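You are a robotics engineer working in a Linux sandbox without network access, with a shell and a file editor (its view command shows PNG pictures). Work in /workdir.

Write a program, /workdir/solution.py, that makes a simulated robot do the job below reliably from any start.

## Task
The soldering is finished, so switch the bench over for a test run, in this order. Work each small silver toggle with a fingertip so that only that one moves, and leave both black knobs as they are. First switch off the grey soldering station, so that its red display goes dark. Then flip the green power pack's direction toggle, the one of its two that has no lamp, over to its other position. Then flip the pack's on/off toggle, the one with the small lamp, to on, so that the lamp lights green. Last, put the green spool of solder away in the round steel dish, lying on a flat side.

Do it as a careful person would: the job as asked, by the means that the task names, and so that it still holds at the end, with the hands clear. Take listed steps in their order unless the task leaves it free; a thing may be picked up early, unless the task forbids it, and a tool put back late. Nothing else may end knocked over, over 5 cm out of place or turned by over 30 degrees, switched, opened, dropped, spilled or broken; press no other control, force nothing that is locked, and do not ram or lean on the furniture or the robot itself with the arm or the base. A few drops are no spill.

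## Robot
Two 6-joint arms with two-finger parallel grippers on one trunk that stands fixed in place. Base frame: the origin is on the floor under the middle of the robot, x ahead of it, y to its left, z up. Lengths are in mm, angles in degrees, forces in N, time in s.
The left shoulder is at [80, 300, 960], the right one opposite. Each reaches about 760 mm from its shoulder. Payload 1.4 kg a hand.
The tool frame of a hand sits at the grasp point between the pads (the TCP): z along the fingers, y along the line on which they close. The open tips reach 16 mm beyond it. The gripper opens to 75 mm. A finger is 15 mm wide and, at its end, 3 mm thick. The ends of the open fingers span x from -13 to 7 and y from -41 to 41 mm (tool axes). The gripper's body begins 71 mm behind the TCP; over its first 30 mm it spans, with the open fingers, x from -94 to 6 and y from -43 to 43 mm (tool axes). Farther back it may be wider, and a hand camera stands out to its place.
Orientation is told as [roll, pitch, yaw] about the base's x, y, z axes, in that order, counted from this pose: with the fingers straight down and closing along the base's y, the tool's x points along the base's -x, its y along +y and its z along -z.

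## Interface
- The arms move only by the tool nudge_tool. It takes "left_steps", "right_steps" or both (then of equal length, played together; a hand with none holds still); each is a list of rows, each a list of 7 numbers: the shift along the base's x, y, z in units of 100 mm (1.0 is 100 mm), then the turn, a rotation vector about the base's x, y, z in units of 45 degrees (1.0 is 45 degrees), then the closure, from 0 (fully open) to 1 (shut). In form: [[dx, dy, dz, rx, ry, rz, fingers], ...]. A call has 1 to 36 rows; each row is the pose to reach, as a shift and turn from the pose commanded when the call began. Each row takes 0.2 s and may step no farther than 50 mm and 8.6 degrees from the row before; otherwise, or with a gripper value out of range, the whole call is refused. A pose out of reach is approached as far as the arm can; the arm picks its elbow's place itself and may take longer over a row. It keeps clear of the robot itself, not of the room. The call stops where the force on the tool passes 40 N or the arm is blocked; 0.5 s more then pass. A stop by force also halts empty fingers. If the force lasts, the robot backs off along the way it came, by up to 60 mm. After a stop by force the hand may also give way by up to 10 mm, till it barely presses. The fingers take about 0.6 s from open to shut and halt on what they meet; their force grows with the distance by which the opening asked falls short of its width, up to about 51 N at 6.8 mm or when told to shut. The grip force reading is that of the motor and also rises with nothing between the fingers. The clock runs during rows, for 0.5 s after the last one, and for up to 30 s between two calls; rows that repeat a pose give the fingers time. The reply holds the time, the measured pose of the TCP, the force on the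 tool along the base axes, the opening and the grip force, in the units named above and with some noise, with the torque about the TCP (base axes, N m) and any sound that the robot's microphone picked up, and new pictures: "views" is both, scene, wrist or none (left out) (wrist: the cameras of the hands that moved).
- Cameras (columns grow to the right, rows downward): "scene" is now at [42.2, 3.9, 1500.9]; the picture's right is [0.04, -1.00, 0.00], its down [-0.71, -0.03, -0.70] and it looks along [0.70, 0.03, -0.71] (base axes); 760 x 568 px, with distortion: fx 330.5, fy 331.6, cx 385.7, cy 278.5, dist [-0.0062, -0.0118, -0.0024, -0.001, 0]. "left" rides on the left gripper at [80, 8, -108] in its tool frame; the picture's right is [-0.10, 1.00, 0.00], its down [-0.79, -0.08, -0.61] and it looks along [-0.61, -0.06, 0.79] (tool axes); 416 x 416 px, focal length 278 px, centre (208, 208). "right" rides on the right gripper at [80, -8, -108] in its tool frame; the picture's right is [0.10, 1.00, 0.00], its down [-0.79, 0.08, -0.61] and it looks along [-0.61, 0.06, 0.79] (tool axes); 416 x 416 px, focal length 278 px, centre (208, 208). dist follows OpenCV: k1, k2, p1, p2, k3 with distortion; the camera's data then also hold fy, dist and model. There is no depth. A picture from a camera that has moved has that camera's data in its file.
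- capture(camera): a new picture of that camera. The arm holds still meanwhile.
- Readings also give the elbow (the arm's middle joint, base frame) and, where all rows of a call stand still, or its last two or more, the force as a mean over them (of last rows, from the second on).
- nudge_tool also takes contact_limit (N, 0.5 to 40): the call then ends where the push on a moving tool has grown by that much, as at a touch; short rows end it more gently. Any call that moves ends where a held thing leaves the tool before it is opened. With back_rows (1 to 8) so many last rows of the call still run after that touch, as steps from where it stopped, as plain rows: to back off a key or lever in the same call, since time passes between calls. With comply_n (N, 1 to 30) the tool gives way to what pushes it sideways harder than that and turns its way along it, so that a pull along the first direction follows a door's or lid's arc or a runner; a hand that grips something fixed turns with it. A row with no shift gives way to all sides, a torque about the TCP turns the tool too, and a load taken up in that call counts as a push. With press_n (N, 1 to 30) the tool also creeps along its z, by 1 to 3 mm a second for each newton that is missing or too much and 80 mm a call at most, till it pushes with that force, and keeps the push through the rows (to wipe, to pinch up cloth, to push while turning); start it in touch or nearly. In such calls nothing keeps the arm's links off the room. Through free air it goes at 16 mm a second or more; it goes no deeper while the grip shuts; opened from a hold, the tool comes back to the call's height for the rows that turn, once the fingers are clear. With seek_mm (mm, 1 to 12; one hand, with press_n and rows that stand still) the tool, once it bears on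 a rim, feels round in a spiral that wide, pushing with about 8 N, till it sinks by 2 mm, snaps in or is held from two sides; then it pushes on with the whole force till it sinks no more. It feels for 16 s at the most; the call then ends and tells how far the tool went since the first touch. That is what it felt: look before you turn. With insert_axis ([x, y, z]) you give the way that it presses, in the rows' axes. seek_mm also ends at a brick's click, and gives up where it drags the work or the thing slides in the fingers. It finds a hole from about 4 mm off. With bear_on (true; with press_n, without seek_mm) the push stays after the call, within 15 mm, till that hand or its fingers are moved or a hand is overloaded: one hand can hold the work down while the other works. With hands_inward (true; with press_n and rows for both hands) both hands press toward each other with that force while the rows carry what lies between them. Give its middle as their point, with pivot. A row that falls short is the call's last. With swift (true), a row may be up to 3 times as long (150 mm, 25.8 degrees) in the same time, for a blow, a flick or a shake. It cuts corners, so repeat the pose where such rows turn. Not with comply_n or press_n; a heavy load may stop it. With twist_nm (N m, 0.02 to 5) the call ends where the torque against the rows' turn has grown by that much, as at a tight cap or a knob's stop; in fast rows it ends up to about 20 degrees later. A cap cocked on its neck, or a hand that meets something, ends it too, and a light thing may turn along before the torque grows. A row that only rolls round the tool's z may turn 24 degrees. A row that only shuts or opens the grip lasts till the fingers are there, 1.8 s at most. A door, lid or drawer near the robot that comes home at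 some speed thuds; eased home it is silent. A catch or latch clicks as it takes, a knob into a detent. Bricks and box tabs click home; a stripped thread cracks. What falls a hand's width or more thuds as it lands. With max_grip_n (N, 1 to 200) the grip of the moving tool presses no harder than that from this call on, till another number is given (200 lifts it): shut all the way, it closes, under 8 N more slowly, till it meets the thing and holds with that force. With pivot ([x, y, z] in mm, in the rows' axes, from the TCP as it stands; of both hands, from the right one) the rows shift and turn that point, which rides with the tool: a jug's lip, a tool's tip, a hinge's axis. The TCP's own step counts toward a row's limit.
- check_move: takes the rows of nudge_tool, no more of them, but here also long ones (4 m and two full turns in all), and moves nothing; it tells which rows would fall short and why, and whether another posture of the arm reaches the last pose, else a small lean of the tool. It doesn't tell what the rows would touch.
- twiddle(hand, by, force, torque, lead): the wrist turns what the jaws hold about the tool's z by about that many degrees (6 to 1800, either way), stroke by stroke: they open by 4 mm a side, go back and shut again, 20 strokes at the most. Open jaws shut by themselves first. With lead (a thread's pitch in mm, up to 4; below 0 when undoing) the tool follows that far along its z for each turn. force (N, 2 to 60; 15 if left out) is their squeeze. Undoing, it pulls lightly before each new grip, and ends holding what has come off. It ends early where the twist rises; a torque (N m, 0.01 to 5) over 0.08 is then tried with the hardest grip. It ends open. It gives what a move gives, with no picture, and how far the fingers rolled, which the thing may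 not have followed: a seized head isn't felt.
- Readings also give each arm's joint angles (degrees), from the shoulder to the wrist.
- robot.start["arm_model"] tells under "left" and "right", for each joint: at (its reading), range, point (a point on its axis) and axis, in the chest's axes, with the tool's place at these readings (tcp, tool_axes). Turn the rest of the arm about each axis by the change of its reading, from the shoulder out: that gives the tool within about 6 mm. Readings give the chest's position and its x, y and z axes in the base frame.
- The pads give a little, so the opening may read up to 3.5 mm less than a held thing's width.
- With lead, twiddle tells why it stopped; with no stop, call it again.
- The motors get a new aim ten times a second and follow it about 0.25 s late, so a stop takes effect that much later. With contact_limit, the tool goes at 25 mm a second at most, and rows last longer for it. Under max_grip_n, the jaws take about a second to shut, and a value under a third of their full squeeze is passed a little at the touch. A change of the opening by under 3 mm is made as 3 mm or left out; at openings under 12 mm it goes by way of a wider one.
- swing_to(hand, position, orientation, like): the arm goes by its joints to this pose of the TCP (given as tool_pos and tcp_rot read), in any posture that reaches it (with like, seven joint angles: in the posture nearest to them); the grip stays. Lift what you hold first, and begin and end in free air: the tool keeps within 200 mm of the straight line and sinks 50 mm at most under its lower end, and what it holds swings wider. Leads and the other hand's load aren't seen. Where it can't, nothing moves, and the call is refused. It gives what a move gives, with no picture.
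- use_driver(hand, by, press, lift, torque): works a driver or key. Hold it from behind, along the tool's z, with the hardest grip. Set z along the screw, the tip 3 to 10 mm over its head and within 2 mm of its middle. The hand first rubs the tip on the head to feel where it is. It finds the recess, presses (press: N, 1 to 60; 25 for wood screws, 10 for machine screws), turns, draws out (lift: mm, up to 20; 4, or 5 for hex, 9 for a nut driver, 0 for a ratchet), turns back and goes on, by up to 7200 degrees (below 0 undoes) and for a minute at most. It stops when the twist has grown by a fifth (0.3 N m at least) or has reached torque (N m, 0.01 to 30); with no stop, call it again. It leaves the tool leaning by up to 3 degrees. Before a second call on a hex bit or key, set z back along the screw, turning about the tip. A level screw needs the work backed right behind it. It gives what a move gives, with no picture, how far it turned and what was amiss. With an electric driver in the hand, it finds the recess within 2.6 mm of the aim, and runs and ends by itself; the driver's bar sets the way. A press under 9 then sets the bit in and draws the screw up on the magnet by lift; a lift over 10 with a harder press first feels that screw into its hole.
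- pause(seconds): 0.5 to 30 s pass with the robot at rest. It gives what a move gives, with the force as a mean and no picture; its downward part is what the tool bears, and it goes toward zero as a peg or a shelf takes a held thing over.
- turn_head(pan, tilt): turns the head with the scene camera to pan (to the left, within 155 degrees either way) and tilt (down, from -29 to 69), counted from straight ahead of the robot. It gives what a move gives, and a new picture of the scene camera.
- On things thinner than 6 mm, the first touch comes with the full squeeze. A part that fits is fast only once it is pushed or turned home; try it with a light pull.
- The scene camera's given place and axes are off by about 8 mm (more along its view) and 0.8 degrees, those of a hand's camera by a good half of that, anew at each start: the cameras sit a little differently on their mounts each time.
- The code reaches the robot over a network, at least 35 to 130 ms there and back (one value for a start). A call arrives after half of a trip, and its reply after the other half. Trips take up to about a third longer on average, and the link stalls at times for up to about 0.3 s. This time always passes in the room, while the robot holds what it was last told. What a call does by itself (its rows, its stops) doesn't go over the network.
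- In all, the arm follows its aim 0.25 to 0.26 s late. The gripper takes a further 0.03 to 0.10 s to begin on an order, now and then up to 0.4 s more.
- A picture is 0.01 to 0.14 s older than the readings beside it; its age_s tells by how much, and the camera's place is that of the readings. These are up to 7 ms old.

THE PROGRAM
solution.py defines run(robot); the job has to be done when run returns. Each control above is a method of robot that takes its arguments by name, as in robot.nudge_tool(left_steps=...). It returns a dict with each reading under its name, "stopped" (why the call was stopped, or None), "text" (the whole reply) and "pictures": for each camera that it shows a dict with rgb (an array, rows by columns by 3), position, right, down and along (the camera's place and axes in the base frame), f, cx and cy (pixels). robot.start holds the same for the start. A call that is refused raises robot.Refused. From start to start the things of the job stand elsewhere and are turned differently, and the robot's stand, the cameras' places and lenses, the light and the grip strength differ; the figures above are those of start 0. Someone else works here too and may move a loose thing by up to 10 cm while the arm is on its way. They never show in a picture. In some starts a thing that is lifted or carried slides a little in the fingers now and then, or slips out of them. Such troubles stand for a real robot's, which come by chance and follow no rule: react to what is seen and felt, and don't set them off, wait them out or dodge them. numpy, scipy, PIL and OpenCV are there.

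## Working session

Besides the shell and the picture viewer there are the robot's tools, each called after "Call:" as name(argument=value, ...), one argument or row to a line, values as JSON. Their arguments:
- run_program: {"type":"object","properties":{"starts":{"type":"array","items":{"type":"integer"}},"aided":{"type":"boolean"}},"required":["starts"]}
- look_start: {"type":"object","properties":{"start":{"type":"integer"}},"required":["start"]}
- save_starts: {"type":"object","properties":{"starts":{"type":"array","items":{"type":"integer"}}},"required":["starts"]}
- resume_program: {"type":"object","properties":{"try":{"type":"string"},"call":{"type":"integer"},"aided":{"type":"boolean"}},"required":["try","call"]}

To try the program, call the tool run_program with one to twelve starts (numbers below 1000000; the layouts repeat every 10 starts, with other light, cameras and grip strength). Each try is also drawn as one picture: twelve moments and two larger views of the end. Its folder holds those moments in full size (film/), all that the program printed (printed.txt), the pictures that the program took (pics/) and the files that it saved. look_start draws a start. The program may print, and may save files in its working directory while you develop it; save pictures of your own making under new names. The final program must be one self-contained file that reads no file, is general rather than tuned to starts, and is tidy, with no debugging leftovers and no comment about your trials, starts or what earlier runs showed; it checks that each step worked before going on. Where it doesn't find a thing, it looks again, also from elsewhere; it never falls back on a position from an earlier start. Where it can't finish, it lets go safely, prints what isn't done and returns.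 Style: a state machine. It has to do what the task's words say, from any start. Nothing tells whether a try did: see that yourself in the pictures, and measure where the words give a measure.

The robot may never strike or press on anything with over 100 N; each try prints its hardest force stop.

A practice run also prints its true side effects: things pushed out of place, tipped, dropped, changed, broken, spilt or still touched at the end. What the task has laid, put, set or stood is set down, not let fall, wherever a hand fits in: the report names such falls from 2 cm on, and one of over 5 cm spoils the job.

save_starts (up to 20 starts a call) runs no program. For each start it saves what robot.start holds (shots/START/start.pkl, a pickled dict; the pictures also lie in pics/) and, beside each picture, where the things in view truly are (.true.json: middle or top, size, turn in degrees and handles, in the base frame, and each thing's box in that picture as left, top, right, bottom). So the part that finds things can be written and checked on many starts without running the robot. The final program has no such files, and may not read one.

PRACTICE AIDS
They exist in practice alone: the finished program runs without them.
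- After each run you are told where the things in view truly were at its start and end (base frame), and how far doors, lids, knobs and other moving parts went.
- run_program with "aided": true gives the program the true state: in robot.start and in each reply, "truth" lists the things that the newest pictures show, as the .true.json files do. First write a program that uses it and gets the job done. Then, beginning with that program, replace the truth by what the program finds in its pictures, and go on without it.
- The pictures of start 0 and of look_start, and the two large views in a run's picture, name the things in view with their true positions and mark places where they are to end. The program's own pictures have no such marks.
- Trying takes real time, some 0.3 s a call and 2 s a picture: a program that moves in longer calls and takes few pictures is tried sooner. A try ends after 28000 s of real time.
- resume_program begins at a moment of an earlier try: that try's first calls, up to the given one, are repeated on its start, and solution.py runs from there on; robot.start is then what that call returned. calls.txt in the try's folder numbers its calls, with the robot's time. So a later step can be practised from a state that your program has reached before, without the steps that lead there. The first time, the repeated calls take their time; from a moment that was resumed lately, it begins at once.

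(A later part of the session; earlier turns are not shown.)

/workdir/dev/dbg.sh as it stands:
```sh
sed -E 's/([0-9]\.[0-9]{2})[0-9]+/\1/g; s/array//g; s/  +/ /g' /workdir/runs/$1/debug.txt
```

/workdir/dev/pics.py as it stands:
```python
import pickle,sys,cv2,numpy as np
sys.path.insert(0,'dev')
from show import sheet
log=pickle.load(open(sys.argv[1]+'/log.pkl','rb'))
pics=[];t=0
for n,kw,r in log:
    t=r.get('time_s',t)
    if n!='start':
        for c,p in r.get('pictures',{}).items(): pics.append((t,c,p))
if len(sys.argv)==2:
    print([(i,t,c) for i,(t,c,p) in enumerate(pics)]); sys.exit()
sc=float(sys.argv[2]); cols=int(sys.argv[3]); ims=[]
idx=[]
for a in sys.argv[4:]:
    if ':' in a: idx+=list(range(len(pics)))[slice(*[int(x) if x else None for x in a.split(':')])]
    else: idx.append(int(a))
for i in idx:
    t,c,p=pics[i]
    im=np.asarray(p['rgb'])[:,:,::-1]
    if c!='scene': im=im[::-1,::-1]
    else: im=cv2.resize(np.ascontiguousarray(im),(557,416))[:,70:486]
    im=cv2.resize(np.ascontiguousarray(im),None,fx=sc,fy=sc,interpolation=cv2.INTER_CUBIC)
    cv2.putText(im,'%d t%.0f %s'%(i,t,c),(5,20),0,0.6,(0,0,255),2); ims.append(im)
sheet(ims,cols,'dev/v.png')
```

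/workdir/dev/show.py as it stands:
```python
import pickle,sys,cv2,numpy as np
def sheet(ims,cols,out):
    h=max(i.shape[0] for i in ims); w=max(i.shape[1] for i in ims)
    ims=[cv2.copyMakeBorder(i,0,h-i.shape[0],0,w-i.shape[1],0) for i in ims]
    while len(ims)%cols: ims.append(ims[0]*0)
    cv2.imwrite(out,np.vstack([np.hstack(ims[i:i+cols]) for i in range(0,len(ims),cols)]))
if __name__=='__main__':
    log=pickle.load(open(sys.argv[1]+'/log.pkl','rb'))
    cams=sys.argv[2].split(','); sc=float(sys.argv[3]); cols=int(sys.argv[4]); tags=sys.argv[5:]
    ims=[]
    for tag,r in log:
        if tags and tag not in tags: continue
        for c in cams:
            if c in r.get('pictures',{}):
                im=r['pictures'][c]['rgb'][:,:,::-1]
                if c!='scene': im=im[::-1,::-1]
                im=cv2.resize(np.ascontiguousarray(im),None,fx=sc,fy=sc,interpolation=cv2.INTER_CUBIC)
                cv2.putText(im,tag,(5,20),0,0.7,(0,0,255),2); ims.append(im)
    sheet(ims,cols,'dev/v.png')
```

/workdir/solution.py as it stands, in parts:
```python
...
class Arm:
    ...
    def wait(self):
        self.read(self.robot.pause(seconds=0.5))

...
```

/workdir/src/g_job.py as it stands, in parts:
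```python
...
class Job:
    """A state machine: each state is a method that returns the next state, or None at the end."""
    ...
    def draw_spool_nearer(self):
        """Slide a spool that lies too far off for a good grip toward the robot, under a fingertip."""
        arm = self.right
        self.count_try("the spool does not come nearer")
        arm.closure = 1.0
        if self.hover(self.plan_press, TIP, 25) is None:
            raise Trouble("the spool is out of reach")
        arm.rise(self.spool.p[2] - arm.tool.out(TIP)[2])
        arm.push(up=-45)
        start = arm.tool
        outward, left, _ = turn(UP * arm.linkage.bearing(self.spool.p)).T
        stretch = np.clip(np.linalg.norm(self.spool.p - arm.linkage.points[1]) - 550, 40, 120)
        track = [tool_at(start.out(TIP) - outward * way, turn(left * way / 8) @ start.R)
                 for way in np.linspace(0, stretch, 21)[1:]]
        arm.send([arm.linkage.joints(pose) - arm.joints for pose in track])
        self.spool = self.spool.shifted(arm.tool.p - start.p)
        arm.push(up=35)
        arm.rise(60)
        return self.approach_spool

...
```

```bash
cd /workdir && for r in 026_start1008 026_start1005; do sh dev/dbg.sh $r | grep -E "STATE|spool|Setb" | sed -n '8,34p' | cut -c1-130; echo; done
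```

```text
 pic 7 spool (([ 593.9, -306.7, 870.1]), ([-1.4, 2.5, 0.5]))
 pic 8 spool (([ 594.2, -306.1, 870.5]), ([-1.2, 2.6, 1.6]))
Setback in _stand: stopped in row 9 (right hand): the held thing left the tool; the commanded pose is now the measured one
STATE recover 56.8
STATE survey_spool 57.8
STATE withdraw 57.8
STATE approach_spool 72.2
 pic 10 spool (([ 583.8, -304. , 864.5]), ([-2.2, 1.1, 1. ]))
STATE hover_over_spool 77.5
 pic 11 spool (([ 583.7, -305.1, 868.3]), ([-1.6, 2.3, 1.9]))
STATE grip_spool 81.6
STATE carry_spool 93.5
STATE set_down 106.1
STATE inspect_dish 117.4
 pic 16 spool (([522.8, -56.6, 883.7]), ([-1.4, -1.3, 2.5]))
STATE withdraw 120.0

Setback in _stand: stopped in row 11 (right hand): the force on the tool passed its limit at 40 N (the readings are from after the
STATE recover 43.8
STATE survey_spool 44.9
STATE withdraw 44.9
STATE approach_spool 59.8
 pic 8 spool (([ 699.9, -328. , 882.1]), ([ 2.5, -4. , 1.5]))
STATE draw_spool_nearer 65.5
 pic 9 spool (([ 691.1, -337.1, 888. ]), ([ 2.3, -3.5, 0.8]))
 pic 10 spool (([ 690.6, -337. , 889.2]), ([ 2.5, -3.8, 0.2]))
STATE approach_spool 88.0
 pic 11 spool (([ 660.5, -323.1, 880.7]), ([ 2.2, -3.3, -1.6]))
STATE draw_spool_nearer 93.0
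 pic 12 spool (([ 652.2, -333.6, 887.2]), ([ 2.3, -3.5, -0.6]))
 pic 13 spool (([ 651.5, -333.4, 888.4]), ([ 2.2, -3.7, 1.2]))
STATE approach_spool 115.7
 pic 14 spool (([ 643.4, -321.3, 880.6]), ([ 2.6, -3.2, -0.9]))
STATE draw_spool_nearer 120.9
 pic 15 spool (([ 636.5, -331.9, 887.4]), ([ 2.2, -3.4, -1.2]))
 pic 16 spool (([ 635.8, -332.1, 887.7]), ([ 2.3, -3.6, -0.4]))
STATE approach_spool 143.6
 pic 17 spool (([ 630.1, -321.3, 879.8]), ([ 2.4, -3.6, -0.2]))
 pic 18 spool (([ 631.8, -326.9, 886.1]), ([ 2.9, -3.2, 4.6]))
 pic 19 spool (([ 624.7, -325.7, 882. ]), ([ 3. , -2.9, 8.6]))
 pic 20 spool (([ 601. , -321.4, 880.1]), ([ 2.7, -3.1, 8.4]))
 pic 21 spool (([ 601.9, -322.1, 879.7]), ([ 2.8, -2.9, 8.9]))
Setback in _stand: something is under the fingers
STATE recover 169.4
```

```bash
cd /workdir && sh dev/dbg.sh 026_start1005 | sed -n '22,62p' | grep -v tail | cut -c1-130; python3 dev/pics.py runs/026_start1005 0.7 5 9 10 11 12 13 14 5 6 18 20
```

```text
 pic 7 dish (([ 516.3, -111.8, 886.2]), ([-0.2, 0.2, 0. ]))
 spots [([ 676.4, -327.5, 870.2]), ([550.9, 126.8, 870.2])]
STATE approach_spool 59.8
 pic 8 spool (([ 699.9, -328. , 882.1]), ([ 2.5, -4. , 1.5]))
STATE draw_spool_nearer 65.5
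 choose (([ 696.2, -334.6, 892.9]), ([40. , 63.8, 41.2, 1.2])) at [ 606.5 -295.8 962.1]
 pic 9 spool (([ 691.1, -337.1, 888. ]), ([ 2.3, -3.5, 0.8]))
 choose (([ 687.3, -343.5, 899. ]), ([40.5, 69.8, 40.9, -0.4])) at [ 698.3 -332. 930.5]
 pic 10 spool (([ 690.6, -337. , 889.2]), ([ 2.5, -3.8, 0.2]))
 choose (([ 686.7, -343.3, 900.1]), ([40.3, 71.6, 40.2, -0.8])) at [ 689.4 -344.6 921.6]
 push {'up': -45} [ 709.2 -338.6 890.3] [-8.3, 0.5, 3.5] 
 push {'up': 35} [ 641. -331.8 890.6] [1.5, 0.3, -1.0] 
STATE approach_spool 88.0
 pic 11 spool (([ 660.5, -323.1, 880.7]), ([ 2.2, -3.3, -1.6]))
STATE draw_spool_nearer 93.0
 choose (([ 656.7, -329.1, 891.7]), ([ 40.8, 103.6, 39.2, -1.7])) at [ 572. -298.1 983.5]
 pic 12 spool (([ 652.2, -333.6, 887.2]), ([ 2.3, -3.5, -0.6]))
 choose (([ 648.4, -339.7, 898.1]), ([ 40.6, 109.2, 40. , -1.6])) at [ 660.3 -328.6 929.7]
 pic 13 spool (([ 651.5, -333.4, 888.4]), ([ 2.2, -3.7, 1.2]))
 choose (([ 647.7, -339.8, 899.3]), ([ 40.4, 107.9, 41.6, 0.1])) at [ 649.2 -339.7 921.3]
 push {'up': -45} [ 672. -333.9 889.8] [-5.7, 1.0, 5.1] 
 push {'up': 35} [ 627.1 -329.4 891.2] [6.2, -0.7, 0.2] 
STATE approach_spool 115.7
 pic 14 spool (([ 643.4, -321.3, 880.6]), ([ 2.6, -3.2, -0.9]))
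STATE draw_spool_nearer 120.9
 choose (([ 639.7, -327.4, 891.5]), ([ 40.9, 118.9, 39.8, -0.5])) at [ 555.5 -297.3 980.1]
 pic 15 spool (([ 636.5, -331.9, 887.4]), ([ 2.2, -3.4, -1.2]))
 choose (([ 632.6, -337.8, 898.4]), ([ 40.7, 124.8, 39.7, -2.2])) at [ 643.3 -326.1 932.7]
 pic 16 spool (([ 635.8, -332.1, 887.7]), ([ 2.3, -3.6, -0.4]))
 choose (([ 631.9, -338.2, 898.6]), ([ 40.5, 125.1, 40.3, -1.4])) at [ 635.4 -338.3 923.4]
 push {'up': -45} [ 657.8 -332.9 889.2] [-6.0, 1.4, 5.8] 
 push {'up': 35} [ 614.2 -329.8 891. ] [7.6, -0.4, -1.2] 
```

View /workdir/dev/v.png

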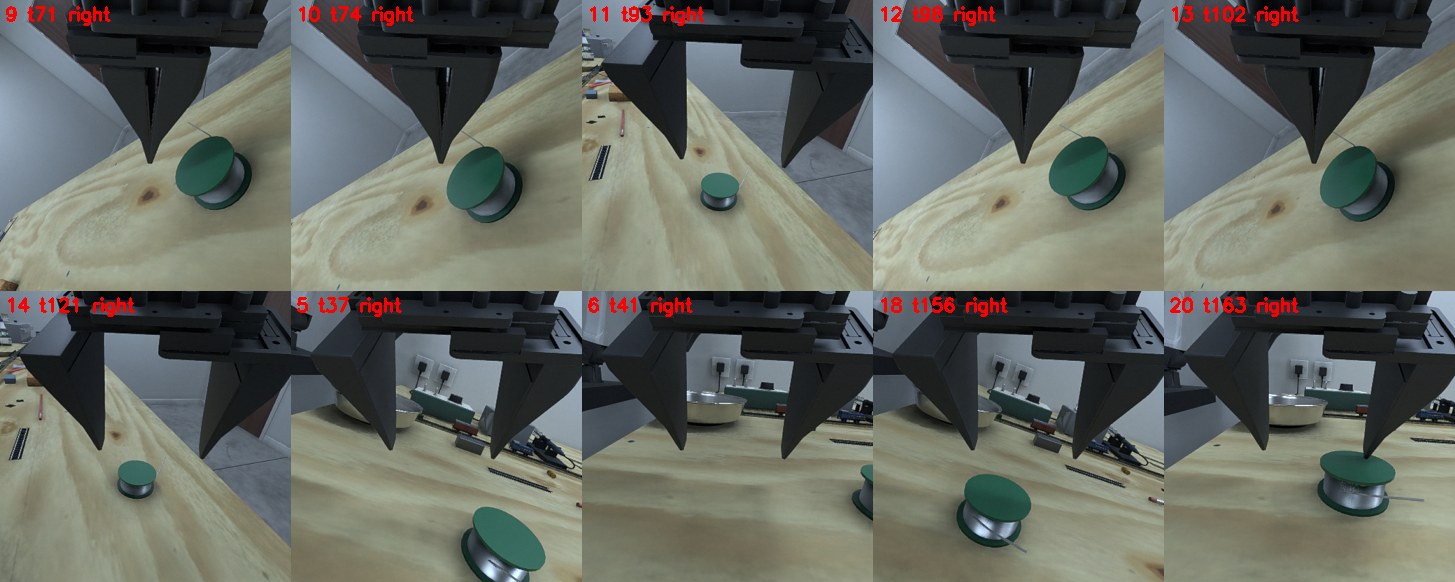

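```bash
cd /workdir && sed -i 's/points\[1\]) - 550, 40, 120)/points[1]) - 530, 60, 130)/' src/g_job.py && grep -n "530, 60" src/g_job.py; sed -n '48,54p' runs/025_start1008/calls.txt | cut -c1-100; cat > dev/resume.py <<'E'

def _skip(self):
    for s in self.switches: s.done = True
    return self.survey_spool
Job.inspect_panel = _skip
_run2 = run
def run(robot):
    robot.start = _pickle.load(open("/workdir/runs/%s/log.pkl" % FROM, "rb"))[0][2]
    _run2(robot)
_init = Job.__init__
def _init2(self, robot):
    _init(self, robot)
    self.left.wait(); self.right.wait()
Job.__init__ = _init2
E
(cat src/[a-g]_*.py dev/logwrap.py; echo 'FROM="025_start1008"'; cat dev/resume.py) > solution.py; python3 -c "import solution"
```

```text
331:        stretch = np.clip(np.linalg.norm(self.spool.p - arm.linkage.points[1]) - 530, 60, 130)
48 76.8 s pause
49 76.9 s capture
50 78.8 s nudge_tool
51 81.0 s nudge_tool
52 85.8 s nudge_tool
53 89.0 s nudge_tool
54 90.0 s turn_head
```

```bash
cd /workdir && wc -l src/*.py && cat build.sh && cat src/f_spool.py
```

```text
  138 src/a_head.py
  254 src/b_panel.py
  194 src/c_arm.py
  118 src/d_hand.py
   76 src/e_toggle.py
  167 src/f_spool.py
  480 src/g_job.py
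 1427 total
cd /workdir; cat src/[a-g]_*.py dev/logwrap.py > solution.py
if [ "$1" = spool ]; then cat >> solution.py <<'F'
def _skip(self):
    for s in self.switches: s.done = True
    return self.survey_spool
Job.inspect_panel = _skip
F
fi
python3 -c "import solution"


# ---------------------------------------------------------------- the spool and the dish

SPOOL_RADIUS, SPOOL_HEIGHT = 26.0, 26.0
DISH_RADIUS, DISH_HEIGHT, DISH_FLOOR = 74.0, 42.0, 14.0
RING = 64
FLANGE = np.vstack([ring(SPOOL_RADIUS, z, RING) for z in (0, -2)])
SPOOL_HULL = np.vstack([ring(SPOOL_RADIUS + 1.5, z) for z in (0, -SPOOL_HEIGHT)])
TAIL = np.linspace((28, 0, -4.5), (41, 21, 8), 16)      # the stiff end of the wire that sticks out
DISH_RIM = ring(DISH_RADIUS, 0, RING)


def greenness(view):
    red, green, blue = cv2.split(blur(view.rgb, 0.7) + 25)
    return np.log(green / np.maximum(red, 0.9 * blue))


def steeliness(view):
    red, green, blue = cv2.split(blur(view.rgb, 0.7) + 10)
    return np.clip(np.log(2 * blue / (red + green)), -0.45, 0.1)


def fit_outline(view, signal, model, guess, loose):
    """Fit a round thing's outline to where `signal` drops: the share of it found, and its pose.

    `loose` tells how far (mm, degrees) each part of the pose may well be from the guess.
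    """
    x = np.zeros(6)
    for share in (0.35, 0.2, 0.1, 0.05):
        outline = view.pixels(guess.nudged(x).out(model))
        rim = outline[:RING]
        normals = (np.roll(rim, 1, 0) - np.roll(rim, -1, 0))[:, ::-1] * (1, -1)
        normals *= np.sign(np.sum(normals * (rim - rim.mean(0)))) / (np.linalg.norm(normals, axis=1)[:, None] + 1e-6)
        ends = outline[(outline @ normals.T).argmax(0)]
        span = np.clip(share * np.ptp(rim, axis=0).max() / 2, 3, 40)
        steps = np.arange(-span - 2, span + 2, 0.5)
        profile, seen = view.read(signal, ends[:, None] + steps[:, None] * normals[:, None])
        drops = (profile[:, :-6] - profile[:, 6:]) * (seen[:, :-6] & seen[:, 6:])
        found = seen[:, len(steps) // 2] & (drops.max(1) > 0.07)
        if found.sum() < RING / 3:
            return 0.0, guess
        extent = (ends * normals).sum(1) + steps[3:-3][(drops * (1 - 0.4 * (steps[3:-3] / span) ** 2)).argmax(1)]

        def misses(x):
            return ((view.pixels(guess.nudged(x).out(model)) @ normals.T).max(0) - extent)[found]

        x = least_squares(lambda x: np.r_[softened(misses(x) / (span / 4)), (1 + 20 * share) * x / loose], x).x
    return np.sum(np.abs(misses(x)) < span / 2) / RING, guess.nudged(x)


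def green_patches(view, signal):
    """The middle pixel and the length of each solid green patch, the stoutest first."""
    mask = cv2.medianBlur(np.uint8((signal > 0.11) & ~view.hidden), 3)
    depth, patches = cv2.distanceTransform(mask, cv2.DIST_L2, 5), []
    while depth.max() > 2.5 and len(patches) < 12:
        stoutest = np.unravel_index(depth.argmax(), depth.shape)
        margin = 0.5 * depth[stoutest]
        _, parts = cv2.connectedComponents(np.uint8(depth > margin))
        core = parts == parts[stoutest]
        middle, size, _ = cv2.minAreaRect(np.float32(np.argwhere(core)[:, ::-1]))
        patches.append((np.array(middle), max(size) + 2.5 * margin))
        depth[cv2.distanceTransform(np.uint8(~core), cv2.DIST_L2, 5) < 2 * margin] = 0
    return patches


def green_spots(view, bench):
    """Places on the bench with a green patch of about the spool's size, the likeliest first."""
    spots = []
    for middle, width in green_patches(view, greenness(view)):
        place = view.on_level(middle, bench + SPOOL_HEIGHT)
        size = width * view.pose.into(place)[2] / view.focal[0] / (2 * SPOOL_RADIUS)
        if 0.6 < size < 1.6:
            spots.append((abs(np.log(size)), place))
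    return [place for _, place in sorted(spots, key=lambda spot: spot[0])]


def track_spool(view, guess):
    """The spool's pose where it is close to a known one, else None. Its origin is the middle of a face."""
    view = copy(view)
    view.hidden = np.zeros_like(view.hidden)        # this close, the spool is in front of the fingers
    score, face = fit_outline(view, greenness(view), FLANGE, guess, np.array([30, 30, 30, 20, 20, 20]))
    return face if score > 0.5 else None


def green_share(view, signal, face):
    """How much of the visible flange is green, and how much of the other where that should peep out."""
    near, far = face.out(FLANGE[:RING] * 0.6), face.out(ring(SPOOL_RADIUS - 1.5, 1.5 - SPOOL_HEIGHT, RING))
    peeping = np.argsort(np.linalg.norm(view.pixels(far) - view.pixels(face.p), axis=1))[-RING // 3:]
    return [np.mean(view.sample(signal, points[None])[0] > 0.06) for points in (near, far[peeping])]


def find_spool(view, near, within):
    """The pose of the spool's visible face, lying flat or standing on its rims; or None."""
    signal, best = greenness(view), (0.0, None)
    for middle, width in green_patches(view, signal):
        ray = view.ray(middle)
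        facing = np.degrees(np.arctan2(-ray[1], -ray[0]))
        upright = [turn(UP * (facing + yaw)) @ turn((0, 90, 0)) for yaw in range(-75, 76, 30)]
        for axes, scale in product([np.eye(3), *upright], (1.0, 1.2, 0.83)):
            place = view.pose.p + ray * view.focal[0] * 2 * SPOOL_RADIUS / width * scale
            if np.linalg.norm((place - near)[:2]) > within or abs(place[2] - near[2]) > 70 or best[0] > 1.2:
                continue
            score, face = fit_outline(view, signal, FLANGE, Pose(place, axes), np.array([150, 150, 150, 5, 5, 40]))
            front, back = green_share(view, signal, face)
            if score > 0.6 and front > 0.7 and (is_flat(face) or back > 0.5) and abs(face.p[2] - near[2]) < 55:
                best = max(best, (score + back / 2, face), key=lambda fit: fit[0])
    return best[1]


def is_flat(face):
    return face.R[2, 2] > np.cos(np.radians(13))


def find_tail(view, face):
    """The bearing in which the wire's end sticks out from a flat spool, seen as a thin line; or None."""
    view, image = view.hiding(face.out(SPOOL_HULL)), blur(view.rgb, 0.5)
    lines = view.pixels(face.out([TAIL @ turn(UP * yaw).T for yaw in range(360)]))
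    across = (lines[:, -1:] - lines[:, :1])[..., ::-1] * (1, -1)
    across *= 3.5 / np.linalg.norm(across, axis=-1, keepdims=True)
    (left, middle, right), seen = zip(*(view.read(image, lines + side * across) for side in (-1, 0, 1)))
    contrast = np.maximum(np.sum((middle - left) * (middle - right), -1), 0) * np.all(seen, 0)
    scores = np.mean(contrast ** 0.25, 1)
    x, y, _ = face.R @ turn(UP * scores.argmax()) @ TAIL[-4]
    return np.degrees(np.arctan2(y, x)) if scores.max() > max(3.0, 2.5 * np.median(scores)) else None


def dish_spots(view, signal, near, within):
    """The likeliest places, level with `near`, for the middle of a disc of plain steel amid yellow wood."""
    cell = 3
    rim = int((DISH_RADIUS + 12) / cell)
    radius = cell * np.hypot(*np.mgrid[-rim:rim + 1, -rim:rim + 1])
    bands = [np.float32((radius >= DISH_RADIUS + low) & (radius < DISH_RADIUS + high))
             for low, high in ((1, 11), (-11, -1), (-DISH_RADIUS, -11))]
    steps = rim + int(within / cell)
    y, x = np.mgrid[-steps:steps + 1, -steps:steps + 1] * cell
    grid = near + np.dstack([x, y, 0 * x])
    found, seen = view.sample(signal, grid)
    shares = [cv2.matchTemplate(np.float32(seen), band / band.sum(), cv2.TM_CCORR) for band in bands]
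    wood, wall, floor = (cv2.matchTemplate(found * seen, band / band.sum(), cv2.TM_CCORR) / (share + 0.02)
                         for band, share in zip(bands, shares))
    scores = ((wall + floor) / 2 - wood) * np.minimum(2 * np.minimum(*shares[:2]), 1)
    for _ in range(3):
        _, score, _, (i, j) = cv2.minMaxLoc(scores)
        if score > 0.06:
            yield grid[j + rim, i + rim]
        cv2.circle(scores, (i, j), rim, 0, -1)


def find_dish(view, near, within, least=0.33):
    """The pose of the dish's rim where at least this share of it shows, or None. `near` tells how the bench lies."""
    signal, loose = steeliness(view), np.array([150, 150, 100, 1, 1, 1])
    fits = [fit_outline(view, signal, DISH_RIM, Pose(guess, near.R), loose)
            for up in (0, -12, 12) for guess in dish_spots(view, signal, near.p + UP * up, within)]
    return max([(least, None), *fits], key=lambda fit: fit[0])[1]


def choose_pose(linkage, options, width, gap):
    """Of these (penalty, tool pose) options, the one in easy reach that best keeps clear; or None."""
    cloud = np.vstack([finger_points(width, np.arange(10, 71, 10)), body_points(width)])
    best = (10.0, None)
    for penalty, tool in options:
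        reach, room = linkage.spare(tool)
        cost = penalty + risk(reach, 11) + risk(room, 5)
        if cost < best[0]:
            best = min(best, (cost + risk(gap(tool.out(cloud)), 10), tool), key=lambda option: option[0])
    return best[1]
```

```bash
cd /workdir && cat src/g_job.py
```

```text
# ---------------------------------------------------------------- the job

EASY_REACH = 14.0                       # reach to spare where the hand only looks
GRIP = np.array([-5.0, 0.0, 0.0])       # where the middle of the spool's upper face is held, tool frame
CARRY = DISH_HEIGHT + 20                # the spool travels this high over the bench


@dataclass
class Switch:
    """One toggle to flip, toward +y (side 1) or -y (side -1) of its panel; side 0 is not yet known."""
    task: str
    panel: Panel
    toggle: str
    side: int
    light_shows_done: callable = None
    done: bool = False

    def check(self, view, pose):
        if self.light_shows_done:
            self.done = self.light_shows_done(view, pose)
        else:
            lean = lean_of(view, self.panel, pose, self.toggle)
            self.side = self.side or -lean
            self.done = lean == self.side


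class Job:
    """A state machine: each state is a method that returns the next state, or None at the end."""
    HEAD_AIMS = ((0, 42), (-20, 48), (20, 48), (0, 30), (-40, 42))
    VIEW_SHIFTS = (0, -12, 12)
    MOST_SETBACKS = 7

    def __init__(self, robot):
        self.robot = robot
        self.left, self.right = Arm(robot, "left"), Arm(robot, "right")
        self.switches = [
            Switch("switch off the soldering station", STATION, "power", -1,
                   lambda view, pose: not display_is_lit(view, pose)),
            Switch("flip the direction toggle", PACK, "direction", 0),
            Switch("switch on the power pack", PACK, "power", 1, lamp_is_lit)]
        self.placed = {}            # each panel with its level pose
        self.close = {}             # the same, as the left hand's camera sees them from where it is
        self.stroke = None
        self.drift = 0.0            # how far outward the fingertip strayed when it was last lowered
        self.spool = None           # the pose of the spool's visible face, where it lay last
        self.held = None            # the same in the tool frame, while the hand has it
        self.tail = None            # the bearing of the wire's end from the spool
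        self.dish = None            # the pose of the dish's rim
        self.grasp = None           # the tool's pose for taking the spool
        self.rest = None            # the same for setting it down
        self.stowed = False
        self.setbacks = 0           # since the last finished step
        self.tries = 0              # strokes or draws since the last finished step or setback

    def run(self):
        state = self.survey_panels
        while state:
            try:
                state = state()
            except (Trouble, self.robot.Refused) as trouble:
                print(f"Setback in {state.__name__}: {trouble}")
                self.setbacks, self.tries = self.setbacks + 1, 0
                state = (self.recover if self.setbacks <= self.MOST_SETBACKS
                         else self.give_up if self.setbacks <= self.MOST_SETBACKS + 2 else None)
        for switch in self.switches:
            if not switch.done:
                print(f"Not done: {switch.task}")
        if not self.stowed:
            print("Not done: put the spool in the dish")

    @property
    def switch(self):
        """The first switch that is still to be flipped."""
        return next((switch for switch in self.switches if not switch.done), None)

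    @property
    def view_shift(self):
        """After a setback, things are looked at from another side."""
        return self.VIEW_SHIFTS[self.setbacks % len(self.VIEW_SHIFTS)]

    def scenes(self):
        balance = white_balance(self.robot.start["pictures"]["scene"])
        for number in range(len(self.HEAD_AIMS)):
            pan, tilt = self.HEAD_AIMS[(number + self.setbacks) % len(self.HEAD_AIMS)]
            yield View(self.robot.turn_head(pan=pan, tilt=tilt)["pictures"]["scene"], balance)

    def count_try(self, failure):
        self.tries += 1
        if self.tries > 3:
            raise Trouble(failure)

    # -------- the toggles

    def survey_panels(self):
        """Find both panels from the head: the pack first, which tells how high the bench is."""
        home = self.left.home.p
        ahead = np.array([home[0] + 250, 0, home[2] + 65])
        for view in self.scenes():
            pack = spot_panel(view, PACK, ahead, ahead[2] - np.array([0, 50, 100]))
            station = pack and spot_panel(view, STATION, ahead, [pack.p[2] - PACK.size[2] + STATION.size[2]])
            if station:
                self.placed = {PACK.name: (PACK, pack), STATION.name: (STATION, station)}
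                return self.inspect_panel
        raise Trouble("the power pack and the soldering station are not both in sight")

    def look_at_panel(self, tilt=2.0):
        """A picture from the left hand, and the exact pose in it of the present switch's panel."""
        view, panel = self.left.look(), self.switch.panel
        guess = self.close[panel.name][1]
        pose = find_panel(view, panel, guess, tilt)
        if pose is None:
            raise Trouble(f"the hand's camera does not find the {panel.name}")
        fix = pose @ guess.inverse()
        self.close = {name: (other, fix @ place) for name, (other, place) in self.close.items()}
        return view, pose

    def inspect_panel(self):
        """Look at the present panel from close by, and see which of its switches are right."""
        arm, before = self.left, self.switch
        panel = before.panel
        if not arm.calibrated:
            calibrate(arm)
        offset, dip, roll = panel.vantage
        middle = self.placed[panel.name][1].p
        bearing = arm.linkage.bearing(middle)
        place = middle + turn(UP * bearing) @ np.add(offset, (0, self.view_shift, 0))
        arm.closure = 0.0
        arm.move(tool_at(place, hand_axes(bearing, dip, roll)), spare=EASY_REACH)
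        self.close, self.stroke = dict(self.placed), None
        view, pose = self.look_at_panel(tilt=6.0)
        self.placed = {name: (other, place.shifted(pose.p - middle)) for name, (other, place) in self.placed.items()}
        for switch in self.switches:
            if switch.panel is panel:
                switch.check(view, pose)
        if before.done:
            self.setbacks = self.tries = 0
        if self.switch is None:
            return self.survey_spool
        if self.switch.panel is not panel:
            return self.inspect_panel
        self.count_try("the toggle does not go over")
        return self.hover_over_toggle

    def replan_stroke(self):
        switch = self.switch
        self.stroke = plan_stroke(self.left.linkage, self.close, switch.panel, switch.toggle, switch.side, self.stroke)
        return self.stroke

    def hover_over_toggle(self):
        """Bring the fingertip over the start of its track, such that the shoulder alone can lower it there."""
        arm, stroke = self.left, self.replan_stroke()
        arm.closure = 1 - stroke.width / OPEN_WIDTH
        arm.move(stroke.tool_for(stroke.START, 45, -self.drift))
        arm.settle(arm.tool.out(TIP)[2] + 35 - stroke.progress(arm.tool)[2], within=8)
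        for _ in range(7):
            self.look_at_panel()
            stroke = self.replan_stroke()
            beyond, along, above = stroke.progress(arm.tool)
            if abs(beyond + self.drift) < 1.8 and abs(along - stroke.START) < 4 and above < 40:
                return self.lower_finger
            arm.move(stroke.tool_for(stroke.START, 28, -self.drift), step=10)
        raise Trouble("the fingertip does not come to its place over the toggle")

    def lower_finger(self):
        arm, switch, stroke = self.left, self.switch, self.stroke
        hovered = stroke.progress(arm.tool)[0]
        for _ in range(3):
            arm.settle(arm.tool.out(TIP)[2] - stroke.progress(arm.tool)[2])
            _, pose = self.look_at_panel()
            stroke = Stroke(arm.linkage, switch.panel, pose, switch.toggle, switch.side, stroke.width, stroke.posture)
            beyond, _, above = stroke.progress(arm.tool)
            if stroke.will_catch(arm.tool) or abs(above) < 2:
                break
        self.stroke, self.drift = stroke, np.clip(beyond - hovered, -4, 4)
        if stroke.will_catch(arm.tool):
            return self.flip_toggle
        arm.rise(40)
        self.count_try("the fingertip does not come down beside the lever")
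        return self.hover_over_toggle

    def flip_toggle(self):
        """Push ever harder until the toggle clicks, ease off, and lift the finger out."""
        arm, stroke = self.left, self.stroke
        aimed = stroke.progress(arm.tool)[1]
        for aim in range(13, 34, 5):
            reply = arm.push(left=stroke.way * (aim - aimed))
            aimed, along = aim, stroke.progress(arm.tool)[1]
            if "click" in reply["text"] or reply["stopped"] or along > stroke.END:
                break
        if not reply["stopped"]:
            arm.push(left=stroke.way * (along - aimed - 6 * (along < 10)))
        arm.rise(50)
        return self.inspect_panel

    # -------- the spool

    def survey_spool(self):
        """Find the dish and the spool from the head, with the arms out of the way."""
        self.clear_view()
        beside = self.placed[PACK.name][1].p - UP * (PACK.size[2] - DISH_HEIGHT)
        for view in self.scenes():
            self.dish = find_dish(view, level(beside), 500, least=0.65)
            if self.dish is None:
                continue
            spots = [place for place in green_spots(view, self.dish.p[2] - DISH_HEIGHT)
                     if gap_to_panels(place[None], self.placed.values()) > 30
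                     and np.linalg.norm(place - self.right.linkage.points[1]) < 850]
            if spots:
                self.spool, self.tail = level(spots[self.setbacks // 2 % len(spots)]), None
                return self.approach_spool
        raise Trouble("the spool and the dish are not both in sight")

    def look_at_spool(self):
        """Find the spool in the hand's camera, and the dish too where it stands near."""
        view = self.right.look()
        spool = find_spool(view, self.spool.p, 180)
        if spool is None:
            raise Trouble("the hand's camera does not find the spool")
        self.spool = spool
        if is_flat(spool):
            self.tail = find_tail(view, spool) or self.tail
        if np.linalg.norm(spool.p - self.dish.p) < 200:
            self.dish = find_dish(view, Pose(self.dish.p, spool.R if is_flat(spool) else np.eye(3)), 60) or self.dish

    def spool_is_in_dish(self):
        return np.linalg.norm(self.dish.into(self.spool.p)[:2]) < DISH_RADIUS - SPOOL_RADIUS

    def gap_to_things(self, points, floor):
        """The least distance to the panels, the dish, and the plane through `floor`."""
        x, y, z = self.dish.into(points).T
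        to_wall = np.abs(np.hypot(x, y) - DISH_RADIUS + 3 - np.clip(z, -25, 0) * 0.4) - 3
        to_dish = np.hypot(np.maximum(to_wall, 0), np.maximum(z, 0)).min()
        return min(to_dish, floor.into(points)[:, 2].min(), gap_to_panels(points, self.placed.values()))

    def plan_over_spool(self, options, width):
        floor = self.spool @ level(-UP * SPOOL_HEIGHT)
        return choose_pose(self.right.linkage, options, width, lambda points: self.gap_to_things(points, floor))

    def plan_grasp(self):
        """Level jaws that reach well down both sides of the spool and miss its tail; None where they cannot."""
        bearing = self.right.linkage.bearing(self.spool.p)
        flattest = 52 if self.tries < 2 else 46         # a flat hand's camera gets a poor view of the dish

        def penalty(aside, dip):
            from_jaws = 90 if self.tail is None else (self.tail - bearing - aside) % 180 - 90
            return (((aside - 3 * self.view_shift) / 40) ** 2 + ((66 - dip) / 15) ** 2
                    + 8 * np.exp(-(from_jaws / 30) ** 4))

        return self.plan_over_spool((
            (penalty(aside, dip), tool_at(self.spool.p, self.spool.R @ hand_axes(bearing + aside, dip, 0), GRIP))
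            for aside, dip in product(range(-60, 61, 5), range(66, flattest - 1, -2))), OPEN_WIDTH)

    def plan_press(self):
        """Shut fingertips on top of the spool, with the camera turned aside from the bench."""
        bearing = self.right.linkage.bearing(self.spool.p)
        return self.plan_over_spool((
            ((8 - past) / 8 + (45 - dip) / 25,
             tool_at(self.spool.p + turn(UP * bearing)[:, 0] * past, self.spool.R @ hand_axes(bearing, dip, 80)))
            for past, dip in product((8, 2, -4, -10), range(44, 10, -2))), 0.0)

    def approach_spool(self):
        arm = self.right
        if not arm.calibrated:
            calibrate(arm)
        bearing = arm.linkage.bearing(self.spool.p) + 2 * self.view_shift
        arm.closure = 0.0
        place = self.spool.p + turn(UP * bearing) @ (-75, 0, 75)
        arm.move(tool_at(place, hand_axes(bearing, 64, 0)), spare=EASY_REACH)
        self.look_at_spool()
        if not is_flat(self.spool):
            return self.tip_spool_over
        return self.inspect_dish if self.spool_is_in_dish() else self.hover_over_spool

    def tip_spool_over(self):
        """Topple a spool that stands on its rims: toward the middle of the dish, or else toward where it lay.

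        The fingertip pushes on a rising slant, since a level push would only slide it.
        """
        arm, hull = self.right, self.spool.out(SPOOL_HULL)
        self.count_try("the spool does not come to lie flat")
        middle, way = hull.mean(0), self.spool.R[:, 2] * (1, 1, 0)
        inside = np.linalg.norm(self.dish.into(middle)[:2]) < DISH_RADIUS
        toward = (self.dish if inside else self.grasp or arm.home).p - middle
        way *= np.copysign(1 / np.linalg.norm(way), way @ toward)
        start = middle + way * (((hull - middle) @ way).min() - 17) + UP * (8 if inside else -4)
        arm.closure = 1.0
        finger = TIP - (7, 0, 0)
        arm.move(tool_at(start + UP * 65, hand_axes(arm.linkage.bearing(middle), 75, 0), finger), spare=EASY_REACH)
        arm.move(tool_at(start + UP * 45, arm.tool.R, finger), step=10.0)
        arm.settle(start[2], within=3)
        arm.move(arm.tool.shifted(way * 58 + UP * 38), step=8.0)
        arm.rise(40)
        self.spool = level(middle + way * SPOOL_RADIUS)
        return self.approach_spool

    def hover(self, plan, point, above):
        """Bring the hand over a planned pose, such that the shoulder alone can lower it there.

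        The plan is made anew after each look; the result is the pose to be reached, or None.
        """
        arm = self.right
        for number in range(6):
            goal = plan()
            if goal is None:
                return None
            landing = arm.linkage.swung(arm.tool, up=(goal.out(point) - arm.tool.out(point))[2], point=point)
            if (np.linalg.norm((goal.out(point) - landing.out(point))[:2]) < max(4, 2 + number)
                    and np.linalg.norm(turn_between(landing.R, goal.R)) < max(6, 4 + number)):
                return landing
            arm.move(arm.linkage.swung(goal, up=above + 15 * (number == 0)), step=20)
            self.look_at_spool()
        raise Trouble("the hand does not come to its place over the spool")

    def hover_over_spool(self):
        self.grasp = self.hover(self.plan_grasp, GRIP, 45)
        return self.grip_spool if self.grasp else self.draw_spool_nearer

    def draw_spool_nearer(self):
        """Slide a spool that lies too far off for a good grip toward the robot, under a fingertip."""
        arm = self.right
        self.count_try("the spool does not come nearer")
        arm.closure = 1.0
        if self.hover(self.plan_press, TIP, 25) is None:
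            raise Trouble("the spool is out of reach")
        arm.rise(self.spool.p[2] - arm.tool.out(TIP)[2])
        arm.push(up=-45)
        start = arm.tool
        outward, left, _ = turn(UP * arm.linkage.bearing(self.spool.p)).T
        stretch = np.clip(np.linalg.norm(self.spool.p - arm.linkage.points[1]) - 530, 60, 130)
        track = [tool_at(start.out(TIP) - outward * way, turn(left * way / 8) @ start.R)
                 for way in np.linspace(0, stretch, 21)[1:]]
        arm.send([arm.linkage.joints(pose) - arm.joints for pose in track])
        self.spool = self.spool.shifted(arm.tool.p - start.p)
        arm.push(up=35)
        arm.rise(60)
        return self.approach_spool

    def grip_spool(self):
        arm = self.right
        arm.settle(self.grasp.out(TIP)[2], within=3)
        spool = track_spool(arm.look(), self.spool)
        if spool is None:
            raise Trouble("the spool is not between the fingers")
        arm.settle(arm.tool.out(TIP)[2] + (spool.p - arm.tool.out(GRIP))[2], within=3)
        arm.grip(0)
        self.spool, self.held = spool, arm.tool.inverse() @ spool
        self.look_at_load()
        if np.abs(self.held.p - GRIP).max() > 9:
            self.release()
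            raise Trouble("the fingers have the spool by its edge only")
        self.dish = Pose(np.r_[self.dish.p[:2], spool.p[2] - SPOOL_HEIGHT + DISH_HEIGHT], spool.R)
        arm.settle(arm.tool.out(TIP)[2] + CARRY, within=8)
        return self.carry_spool

    def has_spool(self):
        if not -6 < self.right.width - 2 * SPOOL_RADIUS < 3:
            self.held = None
        return self.held is not None

    def check_hold(self):
        if not self.has_spool():
            raise Trouble("the spool is not in the fingers")

    def look_at_load(self):
        """See how the spool sits in the fingers. The picture comes back with the spool marked as hidden."""
        arm = self.right
        view = arm.look()
        self.check_hold()
        face = track_spool(view, arm.tool @ self.held)
        if face:
            self.held = arm.tool.inverse() @ face
        return view.hiding((arm.tool @ self.held).out(SPOOL_HULL))

    def plan_rest(self):
        """The pose in which the held spool lies flat in the middle of the dish."""
        floor = self.dish @ level(UP * (DISH_FLOOR - DISH_HEIGHT))
        bearing = self.right.linkage.bearing(floor.p)
        dip = np.degrees(np.arcsin(-self.held.R[2, 2]))
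        goal = choose_pose(self.right.linkage, (
            ((aside / 40) ** 2 + (tilt / 4) ** 2,
             tool_at(floor.out(UP * SPOOL_HEIGHT), floor.R @ hand_axes(bearing + aside, dip + tilt, 0), self.held.p))
            for aside, tilt in product(range(-60, 61, 10), range(-12, 13, 2))),
            60.0, lambda points: self.gap_to_things(points, self.dish @ level(-UP * DISH_HEIGHT)))
        if goal is None:
            raise Trouble("the hand cannot reach into the dish")
        return goal

    def carry_spool(self):
        arm = self.right
        for number in range(5):
            goal = self.plan_rest()
            over = arm.linkage.swung(goal, up=CARRY - DISH_FLOOR)
            if (number and np.linalg.norm((over.p - arm.tool.p)[:2]) < 9
                    and np.linalg.norm(turn_between(arm.tool.R, over.R)) < 8):
                self.rest = goal
                return self.set_down
            arm.glide(over)
            dish = find_dish(self.look_at_load(), self.dish, 130)
            if dish is None:
                raise Trouble("the hand's camera does not find the dish")
            self.dish = dish
        raise Trouble("the hand does not come to its place over the dish")

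    def lower_load(self, height):
        """Lower the held spool until it bears on something; return how far above `height` that is."""
        arm = self.right
        arm.rise(height + 4 - arm.tool.out(TIP)[2])
        arm.push(up=-6)
        for _ in range(8):
            before = arm.tool.p[2]
            arm.push(up=-10)
            if before - arm.tool.p[2] < 2.5:
                arm.push(up=12)
                return arm.tool.out(TIP)[2] - height
        raise Trouble("nothing bears the spool")

    def release(self):
        self.right.grip(2 * SPOOL_RADIUS + 14)
        self.held = None

    def set_down(self):
        above = self.lower_load(self.rest.out(TIP)[2])
        self.check_hold()
        if above > 15:
            raise Trouble("the spool does not come down to the floor of the dish")
        self.spool = self.right.tool @ self.held
        self.release()
        self.right.rise(45)
        return self.inspect_dish

    def inspect_dish(self):
        self.right.grip(OPEN_WIDTH)
        self.look_at_spool()
        if not (is_flat(self.spool) and self.spool_is_in_dish()):
            raise Trouble("the spool does not lie flat in the dish")
        self.stowed = True
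        return self.withdraw

    # -------- setbacks and the end

    def recover(self):
        """Put the spool back if the hand still has it, and begin the present step anew."""
        arm = self.right
        arm.wait()
        if self.has_spool():
            arm.settle(self.grasp.out(TIP)[2] + CARRY, within=8)
            arm.glide(arm.linkage.swung(self.grasp, up=CARRY))
            self.lower_load(self.grasp.out(TIP)[2])
            self.release()
        if self.stowed:
            return self.withdraw
        if self.switch is None:
            return self.survey_spool
        self.clear_view()
        return self.survey_panels

    def give_up(self):
        """Set the spool down on the spot if the hand still has it."""
        if self.has_spool():
            self.lower_load(self.grasp.out(TIP)[2])
            self.release()
        return self.withdraw

    def withdraw(self):
        for arm in (self.left, self.right):
            lift_clear(arm)
            arm.closure = 0.0
            arm.move(Pose(arm.home.p + UP * 130, hand_axes(0, 75, 0)))

    def clear_view(self):
        """Withdraw both arms, and swing the right one out from between the head and the bench."""
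        self.withdraw()
        arm = self.right
        arm.move(arm.linkage.swung(arm.tool, left=-200))


def run(robot):
    Job(robot).run()
```

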